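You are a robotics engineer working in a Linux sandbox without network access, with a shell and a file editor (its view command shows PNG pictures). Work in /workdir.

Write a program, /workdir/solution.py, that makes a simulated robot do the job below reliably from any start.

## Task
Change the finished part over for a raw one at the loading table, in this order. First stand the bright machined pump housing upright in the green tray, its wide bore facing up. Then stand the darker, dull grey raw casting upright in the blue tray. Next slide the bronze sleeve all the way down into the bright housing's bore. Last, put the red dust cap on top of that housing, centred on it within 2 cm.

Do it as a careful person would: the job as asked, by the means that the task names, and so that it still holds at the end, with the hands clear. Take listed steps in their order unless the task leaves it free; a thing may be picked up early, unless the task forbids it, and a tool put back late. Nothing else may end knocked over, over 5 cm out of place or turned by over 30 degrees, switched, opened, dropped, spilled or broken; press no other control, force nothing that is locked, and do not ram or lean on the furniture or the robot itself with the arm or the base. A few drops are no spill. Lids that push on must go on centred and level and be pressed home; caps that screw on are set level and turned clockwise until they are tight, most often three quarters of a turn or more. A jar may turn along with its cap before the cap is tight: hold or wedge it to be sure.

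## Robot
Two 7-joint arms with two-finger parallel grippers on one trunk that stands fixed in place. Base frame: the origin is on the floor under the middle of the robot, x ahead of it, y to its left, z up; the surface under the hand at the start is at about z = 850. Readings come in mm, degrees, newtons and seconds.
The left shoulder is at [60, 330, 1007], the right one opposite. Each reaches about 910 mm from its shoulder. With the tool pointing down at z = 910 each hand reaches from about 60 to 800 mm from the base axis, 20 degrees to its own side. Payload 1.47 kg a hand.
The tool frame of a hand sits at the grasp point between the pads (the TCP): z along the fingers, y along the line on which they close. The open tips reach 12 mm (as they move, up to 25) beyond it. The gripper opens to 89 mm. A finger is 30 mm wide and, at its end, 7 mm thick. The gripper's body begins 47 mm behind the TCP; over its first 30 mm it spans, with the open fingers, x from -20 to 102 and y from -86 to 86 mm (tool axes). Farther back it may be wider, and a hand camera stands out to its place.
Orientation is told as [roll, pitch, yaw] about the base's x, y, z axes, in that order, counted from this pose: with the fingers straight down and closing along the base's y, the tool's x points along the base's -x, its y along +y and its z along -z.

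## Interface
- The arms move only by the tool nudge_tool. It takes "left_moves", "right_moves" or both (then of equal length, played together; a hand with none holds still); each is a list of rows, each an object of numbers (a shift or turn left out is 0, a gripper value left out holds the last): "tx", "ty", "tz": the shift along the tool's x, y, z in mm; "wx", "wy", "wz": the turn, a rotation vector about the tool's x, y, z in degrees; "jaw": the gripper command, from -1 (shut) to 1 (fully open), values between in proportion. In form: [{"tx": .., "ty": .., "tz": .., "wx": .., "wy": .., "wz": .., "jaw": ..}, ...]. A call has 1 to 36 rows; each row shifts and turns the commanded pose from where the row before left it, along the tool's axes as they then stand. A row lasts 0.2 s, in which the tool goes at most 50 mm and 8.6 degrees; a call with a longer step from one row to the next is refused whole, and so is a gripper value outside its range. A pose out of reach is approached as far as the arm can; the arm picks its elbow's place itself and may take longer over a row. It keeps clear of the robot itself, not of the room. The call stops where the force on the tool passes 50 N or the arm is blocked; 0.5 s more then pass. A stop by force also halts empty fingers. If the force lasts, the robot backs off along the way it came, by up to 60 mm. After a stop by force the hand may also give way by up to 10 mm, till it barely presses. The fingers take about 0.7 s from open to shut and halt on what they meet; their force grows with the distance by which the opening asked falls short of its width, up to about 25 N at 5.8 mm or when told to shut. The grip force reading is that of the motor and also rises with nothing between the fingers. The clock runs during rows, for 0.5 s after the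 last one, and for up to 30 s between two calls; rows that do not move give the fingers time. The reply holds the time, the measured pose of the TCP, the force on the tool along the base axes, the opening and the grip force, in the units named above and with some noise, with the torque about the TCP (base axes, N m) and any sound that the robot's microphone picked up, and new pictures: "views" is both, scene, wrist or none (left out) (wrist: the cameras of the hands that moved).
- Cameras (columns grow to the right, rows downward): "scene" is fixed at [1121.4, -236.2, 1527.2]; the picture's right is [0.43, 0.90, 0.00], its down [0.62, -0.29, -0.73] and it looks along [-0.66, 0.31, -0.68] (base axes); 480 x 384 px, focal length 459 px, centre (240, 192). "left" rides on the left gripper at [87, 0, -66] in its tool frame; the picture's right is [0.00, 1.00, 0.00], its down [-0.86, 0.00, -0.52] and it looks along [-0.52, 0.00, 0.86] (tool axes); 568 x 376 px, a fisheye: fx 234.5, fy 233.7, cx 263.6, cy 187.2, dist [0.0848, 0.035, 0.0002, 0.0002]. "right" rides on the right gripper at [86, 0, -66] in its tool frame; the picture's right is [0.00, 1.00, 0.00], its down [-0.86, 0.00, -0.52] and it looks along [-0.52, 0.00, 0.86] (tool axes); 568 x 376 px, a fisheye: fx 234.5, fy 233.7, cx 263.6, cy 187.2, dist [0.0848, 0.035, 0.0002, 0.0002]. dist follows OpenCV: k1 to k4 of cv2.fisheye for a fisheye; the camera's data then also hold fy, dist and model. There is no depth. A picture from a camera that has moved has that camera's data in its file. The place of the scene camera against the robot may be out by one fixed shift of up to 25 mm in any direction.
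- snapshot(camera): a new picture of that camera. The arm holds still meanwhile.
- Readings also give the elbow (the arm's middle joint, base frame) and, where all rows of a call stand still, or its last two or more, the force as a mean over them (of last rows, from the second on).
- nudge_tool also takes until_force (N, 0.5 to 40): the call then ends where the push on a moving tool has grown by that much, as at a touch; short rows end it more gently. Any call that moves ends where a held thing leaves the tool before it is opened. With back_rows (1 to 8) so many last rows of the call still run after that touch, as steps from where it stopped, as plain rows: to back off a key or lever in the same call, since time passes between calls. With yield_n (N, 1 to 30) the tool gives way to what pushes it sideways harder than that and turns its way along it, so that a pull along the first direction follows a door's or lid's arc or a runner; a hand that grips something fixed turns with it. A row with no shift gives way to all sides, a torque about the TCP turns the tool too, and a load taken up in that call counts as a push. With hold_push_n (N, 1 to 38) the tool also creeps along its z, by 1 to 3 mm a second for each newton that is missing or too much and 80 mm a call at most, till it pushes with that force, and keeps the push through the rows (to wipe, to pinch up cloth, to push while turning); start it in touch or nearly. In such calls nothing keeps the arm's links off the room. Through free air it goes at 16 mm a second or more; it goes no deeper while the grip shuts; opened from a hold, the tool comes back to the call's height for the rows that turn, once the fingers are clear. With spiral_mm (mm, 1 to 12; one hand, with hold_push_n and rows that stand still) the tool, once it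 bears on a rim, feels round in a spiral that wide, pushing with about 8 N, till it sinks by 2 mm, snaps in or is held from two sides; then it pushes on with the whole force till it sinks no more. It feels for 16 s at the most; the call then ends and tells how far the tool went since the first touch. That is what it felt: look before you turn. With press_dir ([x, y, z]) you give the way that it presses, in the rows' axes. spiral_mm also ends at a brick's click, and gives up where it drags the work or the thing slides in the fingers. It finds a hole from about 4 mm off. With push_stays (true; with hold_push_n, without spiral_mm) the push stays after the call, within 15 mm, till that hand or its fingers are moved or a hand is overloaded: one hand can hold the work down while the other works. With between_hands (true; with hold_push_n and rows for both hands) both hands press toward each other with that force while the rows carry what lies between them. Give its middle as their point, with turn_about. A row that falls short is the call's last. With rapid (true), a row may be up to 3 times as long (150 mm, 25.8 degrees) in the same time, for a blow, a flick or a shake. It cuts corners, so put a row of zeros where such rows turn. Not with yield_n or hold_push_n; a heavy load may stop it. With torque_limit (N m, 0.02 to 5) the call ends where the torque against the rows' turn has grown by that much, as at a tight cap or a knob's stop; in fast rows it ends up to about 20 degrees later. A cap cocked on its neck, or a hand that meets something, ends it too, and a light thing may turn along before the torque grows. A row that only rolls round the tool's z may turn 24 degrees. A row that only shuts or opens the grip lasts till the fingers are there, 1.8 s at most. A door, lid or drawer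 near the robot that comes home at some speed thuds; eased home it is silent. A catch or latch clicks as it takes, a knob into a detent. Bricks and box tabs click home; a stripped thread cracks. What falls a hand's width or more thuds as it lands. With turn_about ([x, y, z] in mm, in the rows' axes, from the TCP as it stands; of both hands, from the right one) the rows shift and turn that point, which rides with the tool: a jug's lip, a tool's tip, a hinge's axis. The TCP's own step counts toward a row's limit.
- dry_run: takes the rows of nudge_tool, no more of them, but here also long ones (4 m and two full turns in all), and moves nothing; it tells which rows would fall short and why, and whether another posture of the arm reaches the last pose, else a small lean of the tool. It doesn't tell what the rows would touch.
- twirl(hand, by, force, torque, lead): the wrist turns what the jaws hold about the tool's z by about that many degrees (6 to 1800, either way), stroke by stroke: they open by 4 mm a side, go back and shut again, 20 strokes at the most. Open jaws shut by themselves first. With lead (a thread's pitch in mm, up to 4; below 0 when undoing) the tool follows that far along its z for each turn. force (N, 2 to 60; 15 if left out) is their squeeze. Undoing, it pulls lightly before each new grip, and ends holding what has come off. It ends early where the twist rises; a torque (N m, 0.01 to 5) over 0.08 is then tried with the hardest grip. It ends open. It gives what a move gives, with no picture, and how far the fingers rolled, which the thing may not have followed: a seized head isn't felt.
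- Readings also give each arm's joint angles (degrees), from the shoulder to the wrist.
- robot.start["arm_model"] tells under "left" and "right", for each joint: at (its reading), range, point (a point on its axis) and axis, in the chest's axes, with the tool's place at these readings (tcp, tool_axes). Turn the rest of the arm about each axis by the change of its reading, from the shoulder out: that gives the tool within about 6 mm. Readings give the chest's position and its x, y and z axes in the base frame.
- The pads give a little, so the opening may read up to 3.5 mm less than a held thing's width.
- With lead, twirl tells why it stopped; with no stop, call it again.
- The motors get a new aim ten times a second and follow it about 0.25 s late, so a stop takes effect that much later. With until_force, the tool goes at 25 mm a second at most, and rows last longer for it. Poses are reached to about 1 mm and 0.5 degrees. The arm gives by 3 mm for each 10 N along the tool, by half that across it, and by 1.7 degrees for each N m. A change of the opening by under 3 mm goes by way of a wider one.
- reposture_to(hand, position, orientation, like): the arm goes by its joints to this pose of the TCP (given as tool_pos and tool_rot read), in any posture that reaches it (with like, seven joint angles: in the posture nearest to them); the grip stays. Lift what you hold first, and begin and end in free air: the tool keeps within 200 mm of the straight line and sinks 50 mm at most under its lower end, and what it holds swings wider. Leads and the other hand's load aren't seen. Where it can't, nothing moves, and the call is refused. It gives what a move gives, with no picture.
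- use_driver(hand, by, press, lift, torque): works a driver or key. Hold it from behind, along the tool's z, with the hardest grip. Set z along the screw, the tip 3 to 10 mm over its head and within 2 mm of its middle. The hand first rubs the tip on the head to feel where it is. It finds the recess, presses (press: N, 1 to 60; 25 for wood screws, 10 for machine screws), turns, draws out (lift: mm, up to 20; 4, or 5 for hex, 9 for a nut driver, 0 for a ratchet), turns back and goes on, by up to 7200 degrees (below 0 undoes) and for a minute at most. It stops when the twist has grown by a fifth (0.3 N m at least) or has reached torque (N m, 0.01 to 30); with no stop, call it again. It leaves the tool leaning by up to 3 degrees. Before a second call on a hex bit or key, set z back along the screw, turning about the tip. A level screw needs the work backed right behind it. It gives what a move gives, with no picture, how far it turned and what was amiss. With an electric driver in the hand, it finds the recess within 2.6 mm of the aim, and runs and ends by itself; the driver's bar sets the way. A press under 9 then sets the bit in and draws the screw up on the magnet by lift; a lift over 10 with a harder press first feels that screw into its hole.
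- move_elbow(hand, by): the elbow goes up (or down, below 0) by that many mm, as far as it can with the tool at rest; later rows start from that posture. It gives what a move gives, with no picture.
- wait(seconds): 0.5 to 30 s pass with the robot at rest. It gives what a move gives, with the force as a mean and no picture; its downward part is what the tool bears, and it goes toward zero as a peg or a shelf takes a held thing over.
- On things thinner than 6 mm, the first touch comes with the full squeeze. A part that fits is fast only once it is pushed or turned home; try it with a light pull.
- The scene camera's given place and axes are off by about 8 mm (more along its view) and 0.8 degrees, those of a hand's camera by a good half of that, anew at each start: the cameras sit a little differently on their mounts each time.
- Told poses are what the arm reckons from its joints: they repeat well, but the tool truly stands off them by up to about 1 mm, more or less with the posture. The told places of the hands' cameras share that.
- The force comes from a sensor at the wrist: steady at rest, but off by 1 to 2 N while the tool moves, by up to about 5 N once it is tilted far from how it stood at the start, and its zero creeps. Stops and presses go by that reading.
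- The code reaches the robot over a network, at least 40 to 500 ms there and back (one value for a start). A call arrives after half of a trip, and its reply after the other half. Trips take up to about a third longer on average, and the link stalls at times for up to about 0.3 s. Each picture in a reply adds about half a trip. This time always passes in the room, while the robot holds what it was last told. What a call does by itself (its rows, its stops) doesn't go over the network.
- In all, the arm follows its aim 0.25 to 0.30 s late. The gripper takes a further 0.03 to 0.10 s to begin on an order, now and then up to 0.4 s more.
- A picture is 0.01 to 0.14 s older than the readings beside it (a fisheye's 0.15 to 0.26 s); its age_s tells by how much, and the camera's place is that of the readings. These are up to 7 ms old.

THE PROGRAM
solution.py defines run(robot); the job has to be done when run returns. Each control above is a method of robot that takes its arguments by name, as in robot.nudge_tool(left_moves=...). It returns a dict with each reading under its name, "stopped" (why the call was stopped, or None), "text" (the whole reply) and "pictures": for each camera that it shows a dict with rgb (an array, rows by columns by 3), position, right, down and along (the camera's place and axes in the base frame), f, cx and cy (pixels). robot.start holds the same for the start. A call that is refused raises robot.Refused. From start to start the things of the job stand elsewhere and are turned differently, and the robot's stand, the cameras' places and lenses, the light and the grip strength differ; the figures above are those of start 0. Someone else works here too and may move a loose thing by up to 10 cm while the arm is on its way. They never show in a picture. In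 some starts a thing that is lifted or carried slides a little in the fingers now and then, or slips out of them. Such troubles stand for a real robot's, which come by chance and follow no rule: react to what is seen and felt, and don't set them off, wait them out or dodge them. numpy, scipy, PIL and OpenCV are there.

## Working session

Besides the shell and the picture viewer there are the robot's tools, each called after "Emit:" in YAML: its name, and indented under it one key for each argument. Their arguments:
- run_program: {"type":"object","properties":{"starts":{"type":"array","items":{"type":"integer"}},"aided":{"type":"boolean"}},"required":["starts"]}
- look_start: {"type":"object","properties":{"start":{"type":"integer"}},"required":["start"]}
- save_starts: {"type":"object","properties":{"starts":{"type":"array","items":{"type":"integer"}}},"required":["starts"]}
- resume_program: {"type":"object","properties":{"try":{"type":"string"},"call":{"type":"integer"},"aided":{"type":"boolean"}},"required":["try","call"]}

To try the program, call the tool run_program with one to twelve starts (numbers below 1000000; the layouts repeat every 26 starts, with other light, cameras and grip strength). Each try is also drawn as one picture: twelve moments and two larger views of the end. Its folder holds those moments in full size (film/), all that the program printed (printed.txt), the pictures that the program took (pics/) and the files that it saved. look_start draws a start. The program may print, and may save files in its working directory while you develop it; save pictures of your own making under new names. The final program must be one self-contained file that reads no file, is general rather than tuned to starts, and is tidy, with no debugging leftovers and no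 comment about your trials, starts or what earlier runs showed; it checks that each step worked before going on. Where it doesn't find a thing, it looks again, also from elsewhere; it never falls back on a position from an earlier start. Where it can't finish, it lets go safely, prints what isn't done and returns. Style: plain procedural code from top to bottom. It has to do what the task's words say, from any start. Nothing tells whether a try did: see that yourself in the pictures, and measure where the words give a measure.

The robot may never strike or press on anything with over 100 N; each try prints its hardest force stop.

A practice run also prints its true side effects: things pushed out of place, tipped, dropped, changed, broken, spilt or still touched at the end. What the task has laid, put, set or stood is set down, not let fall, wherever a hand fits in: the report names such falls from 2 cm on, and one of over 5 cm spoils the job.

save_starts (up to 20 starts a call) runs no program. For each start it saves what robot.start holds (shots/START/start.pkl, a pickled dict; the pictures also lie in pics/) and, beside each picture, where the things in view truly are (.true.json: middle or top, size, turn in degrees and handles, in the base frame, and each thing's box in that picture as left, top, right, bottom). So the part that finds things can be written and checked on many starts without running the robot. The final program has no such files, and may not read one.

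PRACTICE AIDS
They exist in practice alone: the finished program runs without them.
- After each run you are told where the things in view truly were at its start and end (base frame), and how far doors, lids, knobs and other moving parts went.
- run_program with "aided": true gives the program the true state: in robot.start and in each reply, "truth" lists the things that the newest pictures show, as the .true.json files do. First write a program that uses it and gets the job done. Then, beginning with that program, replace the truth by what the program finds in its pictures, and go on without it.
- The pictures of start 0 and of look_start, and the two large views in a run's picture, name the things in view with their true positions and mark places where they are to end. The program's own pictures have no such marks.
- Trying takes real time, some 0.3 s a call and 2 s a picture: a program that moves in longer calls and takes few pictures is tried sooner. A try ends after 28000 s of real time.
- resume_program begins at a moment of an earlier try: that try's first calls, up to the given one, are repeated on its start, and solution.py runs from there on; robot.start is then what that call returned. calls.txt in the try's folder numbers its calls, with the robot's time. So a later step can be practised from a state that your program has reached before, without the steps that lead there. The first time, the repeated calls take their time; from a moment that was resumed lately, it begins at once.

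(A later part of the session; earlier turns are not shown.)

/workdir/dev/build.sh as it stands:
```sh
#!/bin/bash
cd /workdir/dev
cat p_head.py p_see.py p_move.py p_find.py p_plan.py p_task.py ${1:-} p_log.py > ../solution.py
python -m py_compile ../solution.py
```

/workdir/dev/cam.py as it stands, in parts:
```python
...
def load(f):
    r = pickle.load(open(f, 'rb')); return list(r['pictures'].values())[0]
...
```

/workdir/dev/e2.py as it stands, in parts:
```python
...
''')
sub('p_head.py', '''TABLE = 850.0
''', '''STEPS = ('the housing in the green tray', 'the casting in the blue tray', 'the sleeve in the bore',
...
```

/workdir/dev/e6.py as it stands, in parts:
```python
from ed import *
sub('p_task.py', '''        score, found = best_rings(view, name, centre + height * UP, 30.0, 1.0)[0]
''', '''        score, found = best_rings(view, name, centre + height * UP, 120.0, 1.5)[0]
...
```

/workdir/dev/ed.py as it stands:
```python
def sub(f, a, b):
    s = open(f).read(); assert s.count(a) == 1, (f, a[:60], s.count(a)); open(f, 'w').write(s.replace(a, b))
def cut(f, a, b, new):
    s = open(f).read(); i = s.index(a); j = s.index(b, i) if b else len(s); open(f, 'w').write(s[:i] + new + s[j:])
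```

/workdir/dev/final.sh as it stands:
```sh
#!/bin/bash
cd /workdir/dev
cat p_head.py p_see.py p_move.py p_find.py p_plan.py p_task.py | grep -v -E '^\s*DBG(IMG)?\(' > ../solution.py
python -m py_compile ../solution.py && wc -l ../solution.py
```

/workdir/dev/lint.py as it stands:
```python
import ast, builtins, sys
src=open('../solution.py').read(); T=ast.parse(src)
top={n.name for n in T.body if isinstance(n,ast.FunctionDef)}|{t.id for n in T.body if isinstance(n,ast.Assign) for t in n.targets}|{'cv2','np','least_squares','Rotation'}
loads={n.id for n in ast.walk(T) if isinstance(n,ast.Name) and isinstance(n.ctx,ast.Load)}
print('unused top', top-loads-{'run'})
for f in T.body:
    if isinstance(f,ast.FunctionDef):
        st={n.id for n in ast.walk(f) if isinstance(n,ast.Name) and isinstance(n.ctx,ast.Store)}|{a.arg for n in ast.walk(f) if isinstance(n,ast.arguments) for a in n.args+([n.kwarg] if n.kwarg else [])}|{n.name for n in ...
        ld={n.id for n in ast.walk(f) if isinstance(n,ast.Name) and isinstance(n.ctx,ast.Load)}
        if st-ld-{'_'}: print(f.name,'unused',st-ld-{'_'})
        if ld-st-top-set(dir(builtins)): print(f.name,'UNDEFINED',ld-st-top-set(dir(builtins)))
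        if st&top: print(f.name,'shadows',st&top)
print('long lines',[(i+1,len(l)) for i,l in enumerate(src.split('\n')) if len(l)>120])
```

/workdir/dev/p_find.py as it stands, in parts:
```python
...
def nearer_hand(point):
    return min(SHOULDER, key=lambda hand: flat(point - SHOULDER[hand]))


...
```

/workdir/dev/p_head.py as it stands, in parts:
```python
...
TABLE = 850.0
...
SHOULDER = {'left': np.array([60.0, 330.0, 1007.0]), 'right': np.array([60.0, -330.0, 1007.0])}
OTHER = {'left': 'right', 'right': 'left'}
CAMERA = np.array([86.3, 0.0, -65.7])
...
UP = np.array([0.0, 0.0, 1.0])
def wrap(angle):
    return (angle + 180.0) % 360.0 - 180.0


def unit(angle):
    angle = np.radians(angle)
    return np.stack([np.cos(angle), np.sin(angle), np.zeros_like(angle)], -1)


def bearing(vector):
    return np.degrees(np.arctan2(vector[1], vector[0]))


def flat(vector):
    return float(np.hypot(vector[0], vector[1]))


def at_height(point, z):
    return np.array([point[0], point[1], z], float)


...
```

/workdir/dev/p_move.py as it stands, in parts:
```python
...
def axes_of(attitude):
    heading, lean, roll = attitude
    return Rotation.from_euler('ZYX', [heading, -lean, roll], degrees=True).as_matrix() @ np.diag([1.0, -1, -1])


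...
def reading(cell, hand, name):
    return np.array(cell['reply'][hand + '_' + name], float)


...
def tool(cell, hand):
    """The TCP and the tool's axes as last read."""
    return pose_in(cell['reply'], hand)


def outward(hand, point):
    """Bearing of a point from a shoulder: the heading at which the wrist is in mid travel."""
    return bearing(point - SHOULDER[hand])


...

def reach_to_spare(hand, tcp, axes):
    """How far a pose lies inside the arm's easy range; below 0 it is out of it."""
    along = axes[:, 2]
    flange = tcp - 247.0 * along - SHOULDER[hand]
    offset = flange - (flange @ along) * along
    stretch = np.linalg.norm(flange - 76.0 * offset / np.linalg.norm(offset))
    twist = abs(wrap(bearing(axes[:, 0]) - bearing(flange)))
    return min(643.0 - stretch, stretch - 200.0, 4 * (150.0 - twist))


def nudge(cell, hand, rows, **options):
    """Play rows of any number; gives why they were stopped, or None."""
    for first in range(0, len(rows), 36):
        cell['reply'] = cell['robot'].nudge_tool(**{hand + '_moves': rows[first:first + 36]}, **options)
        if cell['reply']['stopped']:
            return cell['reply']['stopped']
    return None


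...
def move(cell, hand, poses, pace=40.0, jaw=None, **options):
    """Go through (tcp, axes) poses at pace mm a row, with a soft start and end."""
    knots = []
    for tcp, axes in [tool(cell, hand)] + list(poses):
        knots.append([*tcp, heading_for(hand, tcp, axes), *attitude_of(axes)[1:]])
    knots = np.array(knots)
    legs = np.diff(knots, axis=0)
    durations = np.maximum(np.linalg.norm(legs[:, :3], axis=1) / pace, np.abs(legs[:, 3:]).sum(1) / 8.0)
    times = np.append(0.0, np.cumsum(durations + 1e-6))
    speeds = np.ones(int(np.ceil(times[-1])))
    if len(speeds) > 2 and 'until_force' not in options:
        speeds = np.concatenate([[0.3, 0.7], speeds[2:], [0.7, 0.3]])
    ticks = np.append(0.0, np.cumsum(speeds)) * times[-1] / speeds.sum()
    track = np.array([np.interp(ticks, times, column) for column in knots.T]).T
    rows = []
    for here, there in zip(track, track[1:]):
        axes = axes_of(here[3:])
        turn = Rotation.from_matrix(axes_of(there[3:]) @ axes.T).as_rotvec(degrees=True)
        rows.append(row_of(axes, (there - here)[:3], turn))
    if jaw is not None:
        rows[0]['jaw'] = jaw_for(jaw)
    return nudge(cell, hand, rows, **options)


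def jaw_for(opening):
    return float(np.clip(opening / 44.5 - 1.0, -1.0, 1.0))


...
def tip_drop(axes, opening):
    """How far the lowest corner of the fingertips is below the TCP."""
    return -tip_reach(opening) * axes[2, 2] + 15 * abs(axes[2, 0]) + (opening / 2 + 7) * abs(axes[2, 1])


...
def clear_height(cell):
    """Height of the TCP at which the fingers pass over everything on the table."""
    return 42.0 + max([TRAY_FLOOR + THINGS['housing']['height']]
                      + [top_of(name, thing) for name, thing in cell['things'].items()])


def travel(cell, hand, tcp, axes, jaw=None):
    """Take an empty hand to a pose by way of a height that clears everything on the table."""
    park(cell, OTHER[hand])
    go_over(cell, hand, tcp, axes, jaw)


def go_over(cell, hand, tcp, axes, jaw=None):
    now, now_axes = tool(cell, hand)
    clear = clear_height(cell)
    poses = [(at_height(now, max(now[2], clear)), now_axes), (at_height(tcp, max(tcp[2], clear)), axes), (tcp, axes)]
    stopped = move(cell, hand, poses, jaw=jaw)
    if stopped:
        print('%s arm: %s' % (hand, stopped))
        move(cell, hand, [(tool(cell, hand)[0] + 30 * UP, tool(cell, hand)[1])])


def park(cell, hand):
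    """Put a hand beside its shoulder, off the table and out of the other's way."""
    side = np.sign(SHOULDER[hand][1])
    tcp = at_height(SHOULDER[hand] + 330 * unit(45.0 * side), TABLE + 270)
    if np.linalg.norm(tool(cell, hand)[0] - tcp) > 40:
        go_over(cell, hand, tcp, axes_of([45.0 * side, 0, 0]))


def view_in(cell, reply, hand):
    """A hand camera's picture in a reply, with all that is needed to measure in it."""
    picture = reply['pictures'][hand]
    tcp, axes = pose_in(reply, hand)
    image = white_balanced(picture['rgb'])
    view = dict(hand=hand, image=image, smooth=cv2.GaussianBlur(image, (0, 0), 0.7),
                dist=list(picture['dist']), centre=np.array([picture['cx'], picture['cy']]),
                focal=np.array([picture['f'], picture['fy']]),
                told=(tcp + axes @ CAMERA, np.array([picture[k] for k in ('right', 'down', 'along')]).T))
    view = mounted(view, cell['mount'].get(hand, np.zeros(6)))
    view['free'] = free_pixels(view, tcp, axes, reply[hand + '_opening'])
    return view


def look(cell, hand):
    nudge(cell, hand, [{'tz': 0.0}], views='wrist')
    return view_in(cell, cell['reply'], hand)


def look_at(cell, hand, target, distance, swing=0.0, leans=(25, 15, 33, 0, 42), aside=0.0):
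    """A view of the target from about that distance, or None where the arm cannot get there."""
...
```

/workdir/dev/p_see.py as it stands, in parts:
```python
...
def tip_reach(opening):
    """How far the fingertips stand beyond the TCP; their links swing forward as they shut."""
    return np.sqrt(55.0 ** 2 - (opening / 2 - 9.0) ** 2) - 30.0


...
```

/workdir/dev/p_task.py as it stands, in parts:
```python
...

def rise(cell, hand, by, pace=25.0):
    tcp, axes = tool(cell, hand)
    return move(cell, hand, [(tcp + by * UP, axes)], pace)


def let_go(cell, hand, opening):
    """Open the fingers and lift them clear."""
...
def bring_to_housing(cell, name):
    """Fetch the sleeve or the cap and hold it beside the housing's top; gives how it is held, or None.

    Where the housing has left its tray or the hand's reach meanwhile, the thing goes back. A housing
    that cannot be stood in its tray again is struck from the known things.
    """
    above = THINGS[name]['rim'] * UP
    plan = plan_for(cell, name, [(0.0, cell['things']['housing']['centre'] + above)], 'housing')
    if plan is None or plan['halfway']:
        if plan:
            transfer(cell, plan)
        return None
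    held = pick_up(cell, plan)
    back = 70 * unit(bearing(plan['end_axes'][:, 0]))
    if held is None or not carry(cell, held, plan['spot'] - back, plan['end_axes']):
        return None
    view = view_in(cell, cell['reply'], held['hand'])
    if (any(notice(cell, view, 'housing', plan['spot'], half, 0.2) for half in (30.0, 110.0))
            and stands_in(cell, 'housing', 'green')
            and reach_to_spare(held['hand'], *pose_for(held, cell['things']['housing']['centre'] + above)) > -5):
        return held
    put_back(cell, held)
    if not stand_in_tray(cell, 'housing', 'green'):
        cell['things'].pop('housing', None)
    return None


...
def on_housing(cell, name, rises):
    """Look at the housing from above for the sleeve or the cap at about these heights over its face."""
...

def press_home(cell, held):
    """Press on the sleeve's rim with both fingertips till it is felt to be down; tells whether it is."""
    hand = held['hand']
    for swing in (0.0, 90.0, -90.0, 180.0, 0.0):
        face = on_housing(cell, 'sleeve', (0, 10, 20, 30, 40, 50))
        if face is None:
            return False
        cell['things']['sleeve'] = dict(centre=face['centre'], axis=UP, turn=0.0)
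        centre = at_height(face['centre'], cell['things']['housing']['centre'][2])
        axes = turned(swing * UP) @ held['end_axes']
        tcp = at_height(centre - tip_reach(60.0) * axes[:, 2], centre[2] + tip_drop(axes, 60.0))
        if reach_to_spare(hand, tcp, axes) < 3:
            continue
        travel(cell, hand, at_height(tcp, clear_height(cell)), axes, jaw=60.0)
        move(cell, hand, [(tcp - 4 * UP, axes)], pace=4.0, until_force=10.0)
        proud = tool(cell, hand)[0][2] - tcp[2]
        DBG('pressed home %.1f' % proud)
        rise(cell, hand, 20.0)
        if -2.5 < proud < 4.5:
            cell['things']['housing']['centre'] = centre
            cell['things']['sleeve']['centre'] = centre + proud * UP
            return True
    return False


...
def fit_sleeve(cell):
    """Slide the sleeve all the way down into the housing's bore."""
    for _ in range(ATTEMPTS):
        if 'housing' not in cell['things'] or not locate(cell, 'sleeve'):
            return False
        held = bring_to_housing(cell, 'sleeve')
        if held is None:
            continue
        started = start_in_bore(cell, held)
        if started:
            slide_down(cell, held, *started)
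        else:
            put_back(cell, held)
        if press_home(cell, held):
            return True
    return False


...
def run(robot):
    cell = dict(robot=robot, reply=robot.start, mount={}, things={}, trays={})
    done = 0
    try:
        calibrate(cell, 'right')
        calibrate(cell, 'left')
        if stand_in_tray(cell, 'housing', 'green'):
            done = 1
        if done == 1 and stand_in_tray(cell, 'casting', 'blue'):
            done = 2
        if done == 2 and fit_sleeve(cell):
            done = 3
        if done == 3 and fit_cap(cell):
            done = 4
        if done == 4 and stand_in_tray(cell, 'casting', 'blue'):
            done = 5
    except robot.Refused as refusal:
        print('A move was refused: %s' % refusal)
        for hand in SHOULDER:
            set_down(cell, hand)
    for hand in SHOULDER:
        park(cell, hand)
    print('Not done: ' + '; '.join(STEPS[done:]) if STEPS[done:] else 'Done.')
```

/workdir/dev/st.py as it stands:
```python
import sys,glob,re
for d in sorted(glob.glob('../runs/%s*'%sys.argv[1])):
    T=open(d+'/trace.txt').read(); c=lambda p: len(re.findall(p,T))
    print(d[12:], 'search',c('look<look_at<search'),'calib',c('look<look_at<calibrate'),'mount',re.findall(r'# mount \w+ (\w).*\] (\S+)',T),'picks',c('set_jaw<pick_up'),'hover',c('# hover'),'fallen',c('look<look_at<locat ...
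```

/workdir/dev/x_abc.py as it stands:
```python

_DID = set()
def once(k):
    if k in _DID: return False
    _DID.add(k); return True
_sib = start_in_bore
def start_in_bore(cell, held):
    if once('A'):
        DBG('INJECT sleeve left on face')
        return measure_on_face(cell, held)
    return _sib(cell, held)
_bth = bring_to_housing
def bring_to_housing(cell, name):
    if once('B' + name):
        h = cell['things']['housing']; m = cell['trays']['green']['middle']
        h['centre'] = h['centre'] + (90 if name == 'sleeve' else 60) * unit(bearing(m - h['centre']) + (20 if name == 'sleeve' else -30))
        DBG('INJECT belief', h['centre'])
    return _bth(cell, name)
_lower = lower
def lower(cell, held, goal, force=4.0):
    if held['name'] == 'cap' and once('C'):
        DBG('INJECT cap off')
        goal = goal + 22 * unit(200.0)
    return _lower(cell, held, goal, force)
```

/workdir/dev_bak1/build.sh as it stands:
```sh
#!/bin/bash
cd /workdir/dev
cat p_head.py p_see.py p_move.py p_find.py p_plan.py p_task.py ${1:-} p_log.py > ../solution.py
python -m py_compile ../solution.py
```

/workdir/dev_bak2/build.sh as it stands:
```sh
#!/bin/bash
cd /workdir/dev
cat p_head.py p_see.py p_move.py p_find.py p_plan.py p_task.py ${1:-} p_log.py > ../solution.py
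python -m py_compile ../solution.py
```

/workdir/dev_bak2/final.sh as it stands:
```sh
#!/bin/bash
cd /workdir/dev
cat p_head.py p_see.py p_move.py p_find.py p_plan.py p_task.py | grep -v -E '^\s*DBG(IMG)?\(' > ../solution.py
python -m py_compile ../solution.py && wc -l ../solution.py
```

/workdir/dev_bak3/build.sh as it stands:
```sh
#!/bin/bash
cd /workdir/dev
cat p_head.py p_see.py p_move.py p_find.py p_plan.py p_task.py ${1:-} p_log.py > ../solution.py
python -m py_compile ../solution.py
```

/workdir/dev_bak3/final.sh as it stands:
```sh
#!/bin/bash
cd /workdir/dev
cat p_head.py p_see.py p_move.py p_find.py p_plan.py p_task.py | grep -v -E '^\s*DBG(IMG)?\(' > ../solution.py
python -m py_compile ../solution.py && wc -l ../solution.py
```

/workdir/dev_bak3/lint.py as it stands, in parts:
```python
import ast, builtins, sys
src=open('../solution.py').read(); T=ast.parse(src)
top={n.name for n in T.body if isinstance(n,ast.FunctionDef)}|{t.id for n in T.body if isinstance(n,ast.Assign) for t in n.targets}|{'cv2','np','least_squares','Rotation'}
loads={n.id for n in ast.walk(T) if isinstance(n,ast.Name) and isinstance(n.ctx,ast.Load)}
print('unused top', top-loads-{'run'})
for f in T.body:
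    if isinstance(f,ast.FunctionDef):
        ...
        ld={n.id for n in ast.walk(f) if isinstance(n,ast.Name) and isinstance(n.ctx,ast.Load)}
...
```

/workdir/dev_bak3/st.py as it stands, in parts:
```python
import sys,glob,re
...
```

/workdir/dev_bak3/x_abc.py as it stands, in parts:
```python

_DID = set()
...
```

```bash
cd /workdir/dev; cat > e1.py <<'E'
from ed import *
cut('p_move.py', 'def reach_to_spare', 'def nudge', '''def wrist_from_shoulder(hand, tcp, axes):
    """The way from the shoulder to the wrist, whose joint stands off the tool's axis toward the shoulder."""
    along = axes[:, 2]
    flange = tcp - 247.0 * along - SHOULDER[hand]
    offset = flange - (flange @ along) * along
    return flange - 76.0 * offset / np.linalg.norm(offset)


def reach_to_spare(hand, tcp, axes):
    """How far a pose lies inside the arm's easy range; below 0 it is out of it."""
    wrist = wrist_from_shoulder(hand, tcp, axes)
    stretch = np.linalg.norm(wrist)
    twist = abs(wrap(bearing(axes[:, 0]) - bearing(wrist)))
    return min(STRETCH - stretch, stretch - 200.0, 4 * (150.0 - twist))


def drawn_in(hand, tcp, axes):
    """The TCP drawn level toward the shoulder as far as it takes to keep the elbow bent.

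    An elbow that is pulled straight may go over and jam on its stop.
    """
    wrist = wrist_from_shoulder(hand, tcp, axes)
    excess = flat(wrist) - np.sqrt(max(STRETCH ** 2 - wrist[2] ** 2, 0.0))
    return tcp - max(excess, 0.0) * unit(bearing(wrist))


''')
sub('p_move.py', '''    knots = np.array(knots)
    legs''', '''    knots = np.vstack([np.linspace(here, there, 8, endpoint=False) for here, there in zip(knots, knots[1:])] + [knots[-1]])
    for knot in knots[1:]:
        knot[:3] = drawn_in(hand, knot[:3], axes_of(knot[3:]))
    legs''')
cut('p_move.py', 'def travel', 'def go_over', '''def travel(cell, hand, tcp, axes, jaw=None):
    """Take an empty hand to a pose over the table once the other one is out of its way."""
    if not park(cell, OTHER[hand]):
        raise RuntimeError('the %s arm does not get out of the way' % OTHER[hand])
    go_over(cell, hand, tcp, axes, jaw)


''')
sub('p_move.py', '''def go_over(cell, hand, tcp, axes, jaw=None):
''', '''def go_over(cell, hand, tcp, axes, jaw=None):
    """Go to a pose by way of a height that clears everything on the table."""
''')
cut('p_move.py', 'def park', 'def view_in', '''def park(cell, hand):
    """Put a hand beside its shoulder, off the table and out of the other's way; tells whether it is there."""
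    heading = 45.0 * np.sign(SHOULDER[hand][1])
    tcp = at_height(SHOULDER[hand] + 330 * unit(heading), TABLE + 270)
    if np.linalg.norm(tool(cell, hand)[0] - tcp) > 40:
        go_over(cell, hand, tcp, axes_of([heading, 0, 0]))
    if np.linalg.norm(tool(cell, hand)[0] - tcp) > 40:
        rise(cell, hand, 50.0)
        try:
            cell['reply'] = cell['robot'].reposture_to(hand=hand, position=tcp.tolist(), like=PARKED_JOINTS[hand],
                                                       orientation=[0.0, 0.0, float(wrap(heading + 180.0))])
        except cell['robot'].Refused as refusal:
            print('%s arm: %s' % (hand, refusal))
    return np.linalg.norm(tool(cell, hand)[0] - tcp) <= 40


''')
sub('p_task.py', '''def rise(cell, hand, by, pace=25.0):
    tcp, axes = tool(cell, hand)
    return move(cell, hand, [(tcp + by * UP, axes)], pace)


''', '')
sub('p_move.py', 'def jaw_for(', '''def rise(cell, hand, by, pace=25.0):
    tcp, axes = tool(cell, hand)
    return move(cell, hand, [(tcp + by * UP, axes)], pace)


def jaw_for(''')
sub('p_move.py', "        move(cell, hand, [(tool(cell, hand)[0] + 30 * UP, tool(cell, hand)[1])])", "        rise(cell, hand, 30.0)")
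sub('p_head.py', "OTHER = {", """STRETCH = 643.0
PARKED_JOINTS = {'left': [-33, -28, -8, 118, -4, 90, 4], 'right': [-7, -32, -26, 117, -14, 92, 15]}
OTHER = {""")
sub('p_task.py', "['centre'] + above)) > -5):", "['centre'] + above)) > 5):")
cut('p_task.py', 'def press_home', "        travel(cell, hand, at_height(tcp, clear_height(cell)), axes, jaw=60.0)", '''def press_home(cell):
    """Press on the sleeve's rim with both fingertips till it is felt to be down; tells whether it is."""
    for swing in (0.0, 90.0, 45.0, -45.0):
        face = on_housing(cell, 'sleeve', (0, 10, 20, 30, 40, 50))
        if face is None:
            return False
        cell['things']['sleeve'] = dict(centre=face['centre'], axis=UP, turn=0.0)
        centre = at_height(face['centre'], cell['things']['housing']['centre'][2])
        hand = nearer_hand(centre)
        for lean in (0.0, 8.0, 16.0, 24.0):
            axes = axes_of([outward(hand, centre) + swing, lean, 0])
            tcp = at_height(centre - tip_reach(60.0) * axes[:, 2], centre[2] + tip_drop(axes, 60.0))
            if reach_to_spare(hand, at_height(tcp, clear_height(cell)), axes) > 0:
                break
        else:
            continue
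''')
sub('p_task.py', "if press_home(cell, held):", "if press_home(cell):")
sub('p_task.py', """    except robot.Refused as refusal:
        print('A move was refused: %s' % refusal)
""", """    except (robot.Refused, RuntimeError) as trouble:
        print('Stopped: %s' % trouble)
""")
E
python e1.py; grep -n "tool_rot" ../runs/029_start13/calls.txt | head -2; sed -n 110,118p ../runs/029_start13/calls.txt | cut -c1-200
python - <<'E'
import os; os.chdir('/workdir/dev')
exec(open('tv.py').read())
for h in (45,-45):
    A=axes_of([h,0,0]); print(Rotation.from_matrix(A@np.diag([-1.,1,-1])).as_euler('xyz',degrees=True))
E
```

```text
110 287.4 s nudge_tool
111 288.3 s nudge_tool
112 294.5 s nudge_tool
113 299.6 s nudge_tool
114 302.2 s nudge_tool
115 303.2 s nudge_tool
116 304.5 s nudge_tool
117 308.5 s nudge_tool
118 309.4 s nudge_tool
[   0.    0. -135.]
[  0.   0. 135.]
```

```bash
cd /workdir/dev; cat > x_park.py <<'E'

def run(robot):
    cell = dict(robot=robot, reply=robot.start, mount={}, things={'sleeve': dict(centre=np.array([620., -60, 996]), axis=UP)}, trays={})
    print(reading(cell, 'left', 'joint angles'), tool(cell, 'left')[0])
    print(park(cell, 'left'), reading(cell, 'left', 'joint angles'), tool(cell, 'left')[0])
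    print(cell['reply']['text'][:1500])
    v = look_at(cell, 'left', np.array([620., -60, 996]), 170.)
    print(reading(cell, 'left', 'joint angles'), park(cell, 'left'), park(cell, 'right'))
E
./build.sh x_park.py
```

```text
(no output)
```

Emit:
resume_program:
  try: "029_start13"
  call: 116
  aided: true

```text
start 13: the program ran to its end; ended at 320 s after 6 calls; force stops 0; side effects: none; picture: runs/030_start13/film.png
truly, at the start (base frame, mm): machined pump housing middle [594.0, -282.0, 898.0], turned -90.0 degrees; green parts tray top [680.0, 14.0, 854.0], turned -90.0 degrees; raw casting middle [607.0, 83.0, 898.0], turned -90.0 degrees; bronze sleeve middle [414.0, -192.0, 877.0], turned 17.0 degrees; No 1 housing's bore top [597.0, -281.0, 888.0], turned -96.0 degrees; dust cap middle [451.0, 80.0, 866.0], turned -23.0 degrees; parts tray middle [680.0, 14.0, 867.0], turned -90.0 degrees; parts tray middle [637.0, -321.0, 867.0], turned -90.0 degrees; sponge middle [480.0, 350.0, 866.0]; left table drawer middle [532.0, 140.0, 726.0], slid to 0.0 (shut 0.0, open 320.0)
truly, at the end (base frame, mm): machined pump housing middle [617.0, -58.0, 898.0], turned -90.0 degrees; green parts tray top [680.0, 14.0, 854.0], turned -90.0 degrees; raw casting middle [603.0, -358.0, 898.0], turned -90.0 degrees; blue parts tray top [637.0, -321.0, 854.0], turned -90.0 degrees; bronze sleeve middle [624.0, -59.0, 969.0], turned 17.0 degrees; No 1 housing's bore top [620.0, -57.0, 888.0], turned -96.0 degrees; dust cap middle [451.0, 80.0, 866.0], turned -23.0 degrees; chip brush middle [500.0, 500.0, 859.0], turned -90.0 degrees; sponge middle [480.0, 350.0, 866.0]
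truly, parts that move: left table drawer slides from 0 (shut) to 320 (open) mm: 0 at the start, 0 to 0 on the way, 0 at the end; right table drawer slides from 0 (shut) to 320 (open) mm: 0 at the start, 0 to 0 on the way, 0 at the end
[ 32.   67.8  24.5  -3.7 -17.6 113.  -69. ] [ 608.2  -26.5 1043. ]
True [-31.3 -28.1  -9.9 117.7  -4.5  90.    5.1] [ 292.9  563.4 1120.1]
clock: 310.2
left_tool_pos: [292.9, 563.4, 1120.1]
left_tool_rot: [0.2, 0.0, -134.8]
left_contact_force: [0.5, 0.3, 0.4]
left_moment: [-0.05, 0.09, -0.02]
left_opening: 59.7
left_finger_force: 0.1
left_joint angles: [-31.3, -28.1, -9.9, 117.7, -4.5, 90.0, 5.1]
left_elbow: [-23.9, 289.9, 1290.1]
right_tool_pos: [296.1, -564.1, 1124.0]
right_tool_rot: [0.6, 0.0, 135.3]
right_contact_force: [-0.3, 0.3, -0.5]
right_moment: [-0.04, -0.04, -0.02]
right_opening: 88.4
right_finger_force: 0.1
right_joint angles: [-6.8, -31.2, -25.9, 116.3, -13.7, 92.4, 14.8]
right_elbow: [-53.0, -340.0, 1282.1]
chest position: [-0.1, -0.2, 1007.1]
chest axes: [[1.0, 0.0001, 0.0], [-0.0001, 1.0, 0.0], [0.0, 0.0, 1.0]]
[  3.6  14.8  35.9  93.8 -12.4  49.7   7.7] True True
```

```bash
cd /workdir/dev; ./build.sh x_abc.py
```

```text
(no output)
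```

Emit:
run_program:
  starts: [13,9,16,22]
  aided: true

```text
start 13: the program ran to its end; ended at 516 s after 212 calls; force stops 0; side effects: none; picture: runs/031_start13/film.png
truly, at the start (base frame, mm): machined pump housing middle [594.0, -282.0, 898.0], turned -90.0 degrees; green parts tray top [680.0, 14.0, 854.0], turned -90.0 degrees; raw casting middle [607.0, 83.0, 898.0], turned -90.0 degrees; bronze sleeve middle [414.0, -192.0, 877.0], turned 17.0 degrees; No 1 housing's bore top [597.0, -281.0, 888.0], turned -96.0 degrees; dust cap middle [451.0, 80.0, 866.0], turned -23.0 degrees; parts tray middle [680.0, 14.0, 867.0], turned -90.0 degrees; parts tray middle [637.0, -321.0, 867.0], turned -90.0 degrees; sponge middle [480.0, 350.0, 866.0]; left table drawer middle [532.0, 140.0, 726.0], slid to 0.0 (shut 0.0, open 320.0)
truly, at the end (base frame, mm): machined pump housing middle [617.0, -58.0, 898.0], turned -90.0 degrees; green parts tray top [680.0, 14.0, 854.0], turned -90.0 degrees; raw casting middle [603.0, -358.0, 898.0], turned -90.0 degrees; blue parts tray top [637.0, -321.0, 854.0], turned -90.0 degrees; bronze sleeve middle [619.0, -57.0, 917.0], turned 17.0 degrees; No 1 housing's bore top [619.0, -57.0, 888.0], turned -96.0 degrees; dust cap middle [620.0, -58.0, 960.0], turned -8.0 degrees; chip brush middle [500.0, 500.0, 859.0], turned -90.0 degrees; sponge middle [480.0, 350.0, 866.0]
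truly, parts that move: left table drawer slides from 0 (shut) to 320 (open) mm: 0 at the start, 0 to 0 on the way, 0 at the end; right table drawer slides from 0 (shut) to 320 (open) mm: 0 at the start, 0 to 0 on the way, 0 at the end
Done.

start 9: the program ran to its end; ended at 563 s after 237 calls; force stops 0; side effects: none; picture: runs/031_start9/film.png
truly, at the start (base frame, mm): machined pump housing middle [544.0, -158.0, 898.0], turned -90.0 degrees; green parts tray top [630.0, 138.0, 854.0], turned -90.0 degrees; raw casting middle [557.0, 207.0, 898.0], turned -90.0 degrees; blue parts tray top [587.0, -197.0, 854.0], turned -90.0 degrees; bronze sleeve middle [376.0, -176.0, 877.0], turned 43.0 degrees; dust cap middle [397.0, 117.0, 866.0], turned -53.0 degrees; parts tray middle [587.0, -197.0, 867.0], turned -90.0 degrees; sponge middle [430.0, 400.0, 866.0]; parts tray middle [630.0, 138.0, 867.0], turned -90.0 degrees
truly, at the end (base frame, mm): machined pump housing middle [675.0, 88.0, 898.0], turned -122.0 degrees; green parts tray top [630.0, 138.0, 854.0], turned -90.0 degrees; raw casting middle [538.0, -145.0, 898.0], turned -46.0 degrees; blue parts tray top [587.0, -197.0, 854.0], turned -90.0 degrees; bronze sleeve middle [678.0, 88.0, 917.0], turned 30.0 degrees; No 1 housing's bore top [678.0, 88.0, 888.0], turned -128.0 degrees; dust cap middle [679.0, 88.0, 960.0], turned -25.0 degrees; chip brush middle [450.0, 550.0, 859.0], turned -90.0 degrees; sponge middle [430.0, 400.0, 866.0]; pin gauge middle [665.0, -598.0, 893.0], turned -90.0 degrees; hex key middle [650.0, -472.0, 852.0], turned -78.0 degrees; right table drawer middle [482.0, -460.0, 726.0], slid to 0.0 (shut 0.0, open 320.0)
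truly, parts that move: right table drawer slides from 0 (shut) to 320 (open) mm: 0 at the start, 0 to 0 on the way, 0 at the end; left table drawer slides from 0 (shut) to 320 (open) mm: 0 at the start, 0 to 0 on the way, 0 at the end
Done.

start 16: the program ran to its end; ended at 618 s after 249 calls; force stops 0; side effects: none; picture: runs/031_start16/film.png
truly, at the start (base frame, mm): machined pump housing middle [705.0, -136.0, 898.0], turned -90.0 degrees; green parts tray top [791.0, 160.0, 854.0], turned -90.0 degrees; raw casting middle [718.0, 229.0, 898.0], turned -90.0 degrees; blue parts tray top [748.0, -175.0, 854.0], turned -90.0 degrees; bronze sleeve middle [472.0, 45.0, 877.0], turned -50.0 degrees; No 1 housing's bore top [708.0, -135.0, 888.0], turned -96.0 degrees; dust cap middle [522.0, 274.0, 866.0], turned -121.0 degrees; tool holder middle [380.0, -855.0, 937.0], turned -90.0 degrees; tool holder middle [520.0, -855.0, 945.0], turned -90.0 degrees; tool holder rack middle [485.0, -855.0, 881.0], turned 0.0 degrees; tool holder middle [590.0, -855.0, 949.0], turned -90.0 degrees; sponge middle [430.0, 450.0, 866.0]
truly, at the end (base frame, mm): machined pump housing middle [726.0, 88.0, 898.0], turned 0.0 degrees; green parts tray top [791.0, 160.0, 854.0], turned -90.0 degrees; raw casting middle [699.0, -225.0, 898.0], turned -152.0 degrees; blue parts tray top [748.0, -175.0, 854.0], turned -90.0 degrees; bronze sleeve middle [725.0, 91.0, 917.0], turned -51.0 degrees; No 1 housing's bore top [725.0, 91.0, 888.0], turned -6.0 degrees; dust cap middle [725.0, 91.0, 960.0], turned 162.0 degrees; chip brush middle [450.0, 600.0, 859.0], turned -90.0 degrees; sponge middle [430.0, 450.0, 866.0]; tool holder middle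 [380.0, -855.0, 937.0], turned -90.0 degrees; tool holder rack middle [485.0, -855.0, 881.0], turned 0.0 degrees
truly, parts that move: left table drawer slides from 0 (shut) to 320 (open) mm: 0 at the start, 0 to 0 on the way, 0 at the end
Done.

start 22: the program ran to its end; ended at 534 s after 215 calls; force stops 0; side effects: none; picture: runs/031_start22/film.png
truly, at the start (base frame, mm): machined pump housing middle [594.0, -38.0, 898.0], turned -90.0 degrees; green parts tray top [680.0, 258.0, 854.0], turned -90.0 degrees; raw casting middle [607.0, 327.0, 898.0], turned -90.0 degrees; bronze sleeve middle [433.0, 37.0, 877.0], turned -13.0 degrees; dust cap middle [430.0, 258.0, 866.0], turned 112.0 degrees; sponge middle [480.0, 400.0, 866.0]; parts tray middle [637.0, -77.0, 867.0], turned -90.0 degrees
truly, at the end (base frame, mm): machined pump housing middle [679.0, 205.0, 898.0], turned -75.0 degrees; green parts tray top [680.0, 258.0, 854.0], turned -90.0 degrees; raw casting middle [589.0, -26.0, 898.0], turned -91.0 degrees; blue parts tray top [637.0, -77.0, 854.0], turned -90.0 degrees; bronze sleeve middle [682.0, 207.0, 917.0], turned -13.0 degrees; No 1 housing's bore top [682.0, 207.0, 888.0], turned -81.0 degrees; dust cap middle [681.0, 207.0, 960.0], turned 154.0 degrees; chip brush middle [500.0, 550.0, 859.0], turned -90.0 degrees; sponge middle [480.0, 400.0, 866.0]; tool holder middle [430.0, -905.0, 937.0], turned -90.0 degrees
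truly, parts that move: left table drawer slides from 0 (shut) to 320 (open) mm: 0 at the start, 0 to 0 on the way, 0 at the end
Done.
```

```bash
cd /workdir/dev; python st.py 031 | tr -d "'"; grep -c 'out of reach' ../runs/031*/trace.txt; python - <<'E'
import re,glob
for f in sorted(glob.glob('/workdir/runs/031*/trace.txt')):
    J=[list(map(float,m.split())) for m in re.findall(r' J\[(.*?)\]',open(f).read())]
    print(f[-22:], min(j[3] for j in J))
E
grep -h -A0 'press\|on housing' ../runs/031_start9/trace.txt | cut -c1-170 | head -60
```

```text
start13 search 1 calib 10 mount [(s, 0.27), (c, 0.20)] picks 6 hover 6 fallen 12 face 2 slid 14 low [0.9, 0.7] press [54.0, 53.9, 53.7, 54.0, 1.7] cap [0.0, 0.5] Done.
start16 search 3 calib 10 mount [(s, 0.28), (c, 0.20)] picks 8 hover 8 fallen 8 face 2 slid 20 low [0.8, 0.4, 1.3, 1.0] press [52.6, 52.4, 52.2, 0.5] cap [-0.9, 0.0] Done.
start22 search 1 calib 10 mount [(s, 0.46), (c, 0.18)] picks 7 hover 7 fallen 12 face 2 slid 14 low [1.0, -0.0] press [2.5] cap [1.1, 1.3] Done.
start9 search 1 calib 10 mount [(s, 0.29), (c, 0.23)] picks 7 hover 7 fallen 8 face 3 slid 17 low [-0.4, 0.8] press [54.6, 54.0, 54.4, 2.1] cap [0.1, 0.5] Done.
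../runs/031_start13/trace.txt:0
../runs/031_start16/trace.txt:0
../runs/031_start22/trace.txt:0
../runs/031_start9/trace.txt:0
/031_start13/trace.txt 44.0
/031_start16/trace.txt 42.0
/031_start22/trace.txt 44.0
s/031_start9/trace.txt 51.0
123 t310 travel<look_at<on_housing<press_ho l [ 635.5  103.6 1037.1] [-21.5  25.   -0.1] F[0.2, -0.3, 0.4] M[0.06, 0.04, 0.03] op88.7/0 el1283 J[-26  14  52 103 -17  44  
124 t311 look<look_at<on_housing<press_home l [ 635.7  103.2 1037.3] [-21.5  25.   -0.2] F[0.2, -0.4, 0.6] M[0.07, 0.06, 0.03] op88.7/0 el1282 J[-26  15  52 102 -17  44  
   # on housing sleeve (array([ 4.1, -1.1, 52.1]), array([ 0.4, -0. ]), 0.7888888888888889)
125 t315 travel<press_home<fit_sleeve l [ 679.    87.7 1035.8] [-21.5   8.1   0.2] F[0.2, -0.2, 0.2] M[0.02, 0.02, 0.02] op59.7/0 el1207 J[ -3  40  43  60 -28  81  12] 
126 t318 press_home<fit_sleeve l [ 678.9   87.9 1019.3] [-21.5   8.1   0.3] F[0.0, 0.4, 1.3] M[-0.01, 0.05, 0.0] op59.7/0 el1209 J[ -4  40  43  64 -28  78  13] stopped in
   # pressed home 54.6
127 t319 rise<press_home<fit_sleeve l [ 678.5   87.8 1037.7] [-21.5   8.1   0.3] F[0.1, -0.3, 0.3] M[0.04, 0.01, 0.01] op59.7/0 el1208 J[ -2  40  42  60 -28  81  12] 
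128 t320 travel<look_at<on_housing<press_ho l [ 636.   104.4 1036.7] [-21.3  24.8  -0.1] F[0.2, -0.4, 0.3] M[0.05, 0.04, 0.03] op88.7/0 el1283 J[-25  14  51 102 -17  44  
129 t321 look<look_at<on_housing<press_home l [ 636.5  104.4 1037.2] [-21.3  24.8  -0.1] F[0.2, -0.4, 0.4] M[0.06, 0.04, 0.02] op88.7/0 el1283 J[-25  14  51 102 -17  44  
   # on housing sleeve (array([ 4.4, -1.1, 52. ]), array([0.8, 0.1]), 0.8)
130 t324 travel<look_at<on_housing<press_ho l [ 636.   103.4 1036.2] [-21.3  24.8  -0.1] F[0.0, -0.6, 0.5] M[0.08, 0.03, 0.04] op88.7/0 el1283 J[-25  14  51 102 -17  44  
131 t325 look<look_at<on_housing<press_home l [ 636.   103.5 1036.3] [-21.3  24.8  -0.1] F[0.2, -0.5, 0.5] M[0.07, 0.06, 0.03] op88.7/0 el1283 J[-25  14  51 102 -17  44  
   # on housing sleeve (array([ 4.4, -1. , 52.1]), array([0.3, 0.2]), 0.7944444444444444)
132 t330 travel<press_home<fit_sleeve l [ 679.    85.3 1036.1] [23.7  8.  -0.1] F[0.0, -0.1, -0.1] M[0.0, -0.01, 0.01] op59.7/0 el1197 J[  7  42  33  53 -28  86  57] 
133 t332 press_home<fit_sleeve l [ 678.5   85.2 1018.7] [23.6  8.1 -0.3] F[0.0, -0.1, 1.6] M[0.04, 0.05, 0.02] op59.7/1 el1203 J[  5  40  33  58 -27  82  57] stopped in r
   # pressed home 54.0
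134 t333 rise<press_home<fit_sleeve l [ 679.6   85.5 1038. ] [23.6  8.2 -0.3] F[0.0, -0.5, 0.2] M[0.06, 0.0, 0.01] op59.7/0 el1199 J[  7  41  33  53 -28  86  56] 
135 t336 travel<look_at<on_housing<press_ho l [ 635.2  103.6 1036.9] [-21.2  24.7   0.3] F[0.0, -0.5, 0.4] M[0.07, 0.03, 0.04] op88.7/0 el1284 J[-21  13  46 102 -15  44  
136 t337 look<look_at<on_housing<press_home l [ 635.6  103.8 1037.2] [-21.6  24.7   0.3] F[0.2, -0.4, 0.7] M[0.06, 0.07, 0.02] op88.7/0 el1284 J[-21  13  46 102 -15  44  
   # on housing sleeve (array([ 4.2, -1.5, 52.3]), array([0.6, 0.1]), 0.8166666666666667)
137 t342 travel<press_home<fit_sleeve l [ 680.1   89.5 1036.1] [-66.2   8.3   0.1] F[0.0, 0.0, 0.1] M[0.01, 0.01, 0.0] op59.7/0 el1192 J[ -4  44  47  54 -26  85 -34] 
138 t344 press_home<fit_sleeve l [ 680.5   88.9 1019.1] [-66.2   8.3   0.3] F[-0.4, 0.2, 1.2] M[0.0, 0.02, 0.0] op59.7/0 el1194 J[ -6  44  47  58 -26  82 -34] stopped in 
   # pressed home 54.4
139 t345 rise<press_home<fit_sleeve l [ 680.5   88.4 1037.6] [-66.2   7.9   0. ] F[0.0, -0.2, 0.3] M[0.03, 0.01, 0.0] op59.7/0 el1189 J[ -3  45  46  52 -26  86 -34] 
--
187 t453 travel<look_at<on_housing<press_ho l [ 636.3  103.8 1015.3] [-21.6  25.    0.2] F[0.1, -0.8, 0.2] M[0.08, 0.03, 0.05] op88.4/0 el1282 J[-20  14  46 105 -16  40  
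188 t454 look<look_at<on_housing<press_home l [ 636.4  103.7 1015.3] [-21.6  25.    0.1] F[0.0, -0.3, 0.3] M[0.02, 0.01, 0.03] op88.4/0 el1282 J[-20  14  46 105 -16  40  
--
   # on housing sleeve (array([0.1, 0.4, 0.8]), array([0.5, 0.6]), 0.9111111111111111)
189 t457 travel<press_home<fit_sleeve l [677.4  88.  984.9] [-21.7   0.1   0.1] F[-0.2, -0.2, 0.2] M[0.01, -0.05, 0.02] op59.7/0 el1174 J[  4  47  36  51 -26  88  10] 
190 t459 press_home<fit_sleeve l [677.5  87.9 964.9] [-21.2   0.3   0.1] F[-1.5, 0.0, 7.1] M[0.06, 0.12, 0.01] op60.0/2 el1177 J[  3  47  36  56 -26  84  11] 
   # pressed home 2.1
191 t460 rise<press_home<fit_sleeve l [677.   87.5 979.8] [-21.3   0.1   0.1] F[0.2, -0.4, -0.3] M[0.03, 0.02, 0.01] op59.7/0 el1176 J[  4  47  36  53 -25  87  11] 
--
   # on housing cap (array([-20.5,  -7.2,  15.5]), array([-0.2,  0.3]), 0.9)
--
   # on housing cap (array([ 1.5,  0.8, 15.2]), array([ 0.2, -0.1]), 0.8222222222222222)
```

```bash
cd /workdir/dev; cat > x_hard.py <<'E'

def run(robot):
    cell = dict(robot=robot, reply=robot.start, mount={}, things={}, trays={})
    for f in (10., 20., 35.):
        nudge(cell, 'left', [{'tz': 0.0}] * 10, hold_push_n=f)
        print(f, tool(cell, 'left')[0], reading(cell, 'left', 'contact_force'))
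    rise(cell, 'left', 40.)
    look(cell, 'left')
E
./build.sh x_hard.py; python - <<'E'
import json,glob
for f in glob.glob('/workdir/shots/9/pics/*scene.true.json')+glob.glob('/workdir/shots/9/*/*right.true.json'):
    d=json.load(open(f)); d=d if isinstance(d,list) else d.get('things',d)
    for t in d:
        if any(k in t['name'] for k in('sleeve','bore','housing')): print(t)
E
```

```text
{'name': 'machined pump housing', 'centre': [544.0, -158.0, 898.0], 'size': [127.0, 127.0, 88.0], 'yaw': -90.0, 'tilt': 0, 'foot_top_z': [854.0, 942.0], 'box': [169, 189, 227, 255]}
{'name': 'bronze sleeve', 'centre': [376.0, -176.0, 877.0], 'size': [74.0, 74.0, 54.0], 'yaw': 43.0, 'tilt': 0, 'foot_top_z': [850.0, 904.0], 'box': [143, 163, 178, 202]}
{'name': 'machined pump housing', 'centre': [544.0, -158.0, 898.0], 'size': [127.0, 127.0, 88.0], 'yaw': -90.0, 'tilt': 0, 'foot_top_z': [854.0, 942.0], 'box': [232, 182, 301, 246]}
{'name': 'bronze sleeve', 'centre': [376.0, -176.0, 877.0], 'size': [74.0, 74.0, 54.0], 'yaw': 43.0, 'tilt': 0, 'foot_top_z': [850.0, 904.0], 'box': [231, 98, 278, 150]}
```

Emit:
resume_program:
  try: "031_start9"
  call: 190
  aided: true

```text
start 9: the program ran to its end; ended at 469 s after 5 calls; force stops 0; side effects: none; picture: runs/032_start9/film.png
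truly, at the start (base frame, mm): machined pump housing middle [544.0, -158.0, 898.0], turned -90.0 degrees; green parts tray top [630.0, 138.0, 854.0], turned -90.0 degrees; raw casting middle [557.0, 207.0, 898.0], turned -90.0 degrees; blue parts tray top [587.0, -197.0, 854.0], turned -90.0 degrees; bronze sleeve middle [376.0, -176.0, 877.0], turned 43.0 degrees; dust cap middle [397.0, 117.0, 866.0], turned -53.0 degrees; parts tray middle [587.0, -197.0, 867.0], turned -90.0 degrees; sponge middle [430.0, 400.0, 866.0]; parts tray middle [630.0, 138.0, 867.0], turned -90.0 degrees
truly, at the end (base frame, mm): machined pump housing middle [675.0, 88.0, 898.0], turned -122.0 degrees; green parts tray top [630.0, 138.0, 854.0], turned -90.0 degrees; raw casting middle [538.0, -145.0, 898.0], turned -46.0 degrees; blue parts tray top [587.0, -197.0, 854.0], turned -90.0 degrees; bronze sleeve middle [678.0, 87.0, 917.0], turned 30.0 degrees; No 1 housing's bore top [678.0, 87.0, 888.0], turned -128.0 degrees; dust cap middle [397.0, 117.0, 866.0], turned -53.0 degrees; parts tray middle [630.0, 138.0, 867.0], turned -90.0 degrees; parts tray middle [587.0, -197.0, 867.0], turned -90.0 degrees; left table drawer middle [482.0, 190.0, 726.0], slid to 0.0 (shut 0.0, open 320.0); sponge middle [430.0, 400.0, 866.0]; pin gauge middle [665.0, -598.0, 893.0], turned -90.0 degrees; hex key middle [650.0, -472.0, 852.0], turned -78.0 degrees; right table drawer middle [482.0, -460.0, 726.0], slid to 0.0 (shut 0.0, open 320.0)
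truly, parts that move: right table drawer slides from 0 (shut) to 320 (open) mm: 0 at the start, 0 to 0 on the way, 0 at the end; left table drawer slides from 0 (shut) to 320 (open) mm: 0 at the start, 0 to 0 on the way, 0 at the end
10.0 [677.5  88.  964.8] [-2.1  0.5  9.8]
20.0 [677.5  87.8 964.4] [-5.4  2.4 20.7]
35.0 [677.6  87.6 963.9] [-9.7  4.9 35.4]
```

```bash
cd /workdir/dev; cat > x_ref.py <<'E'

_lower = lower
def lower(cell, held, goal, force=4.0):
    if held['name'] == 'casting':
        nudge(cell, held['hand'], [{'tz': -200.0}])
    return _lower(cell, held, goal, force)
E
./build.sh x_ref.py
```

```text
(no output)
```

Emit:
run_program:
  starts: [5]
  aided: true

```text
start 5: the program ran to its end; ended at 168 s after 67 calls; force stops 0; side effects: none; picture: runs/033_start5/film.png
truly, at the start (base frame, mm): machined pump housing middle [544.0, 0.0, 898.0], turned -90.0 degrees; green parts tray top [630.0, 296.0, 854.0], turned -90.0 degrees; raw casting middle [557.0, 365.0, 898.0], turned -90.0 degrees; blue parts tray top [587.0, -39.0, 854.0], turned -90.0 degrees; bronze sleeve middle [391.0, 62.0, 877.0], turned -6.0 degrees; dust cap middle [383.0, 286.0, 866.0], turned -159.0 degrees; parts tray middle [587.0, -39.0, 867.0], turned -90.0 degrees; sponge middle [430.0, 450.0, 866.0]
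truly, at the end (base frame, mm): machined pump housing middle [675.0, 242.0, 898.0], turned -91.0 degrees; green parts tray top [630.0, 296.0, 854.0], turned -90.0 degrees; raw casting middle [555.0, -73.0, 898.0], turned -91.0 degrees; blue parts tray top [587.0, -39.0, 854.0], turned -90.0 degrees; bronze sleeve middle [391.0, 62.0, 877.0], turned -6.0 degrees; No 1 housing's bore top [678.0, 243.0, 888.0], turned -97.0 degrees; dust cap middle [383.0, 286.0, 866.0], turned -159.0 degrees; chip brush middle [450.0, 600.0, 859.0], turned -90.0 degrees; sponge middle [430.0, 450.0, 866.0]; tool holder middle [380.0, -855.0, 937.0], turned -90.0 degrees; tool holder rack middle [485.0, -855.0, 881.0], turned 0.0 degrees; pin gauge middle [665.0, -568.0, 893.0], turned -90.0 degrees; pin gauge middle [665.0, -536.0, 893.0], turned -90.0 degrees; pin gauge middle [665.0, -504.0, 893.0], turned -90.0 degrees; pin gauge middle [665.0, -472.0, 893.0], turned -90.0 degrees
truly, parts that move: left table drawer slides from 0 (shut) to 320 (open) mm: 0 at the start, 0 to 0 on the way, 0 at the end
Stopped: row 1 steps farther than a row can; nothing moved
Not done: the casting in the blue tray; the sleeve in the bore; the cap on the housing; the last check that the casting is still in its tray
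```

```bash
cd /workdir/dev; ./final.sh; python lint.py; grep -n -i 'DBG\|pickle\|open(\|truth\|trial\|imwrite' ../solution.py; grep -n '#' ../solution.py; md5sum ../solution.py
```

```text
1418 ../solution.py
unused top set()
long lines [(546, 123)]
21:# rim: height of the round face that is looked for; circles: radii of its edges;
22:# spread: radius that holds the whole thing, bosses included.
31:# Bearings round a housing or casting at which no boss is in the outer finger's way, with a
32:# cost for the narrow gaps.
84:# ---------------------------------------------------------------- pictures
465:# ---------------------------------------------------------------- arms
663:# ---------------------------------------------------------------- finding things
835:# ---------------------------------------------------------------- planning
1028:# ---------------------------------------------------------------- handling
1213:# ---------------------------------------------------------------- the sleeve
1355:# ---------------------------------------------------------------- the job
f263546b5df47b84f99845a04d4b41a1  ../solution.py
```

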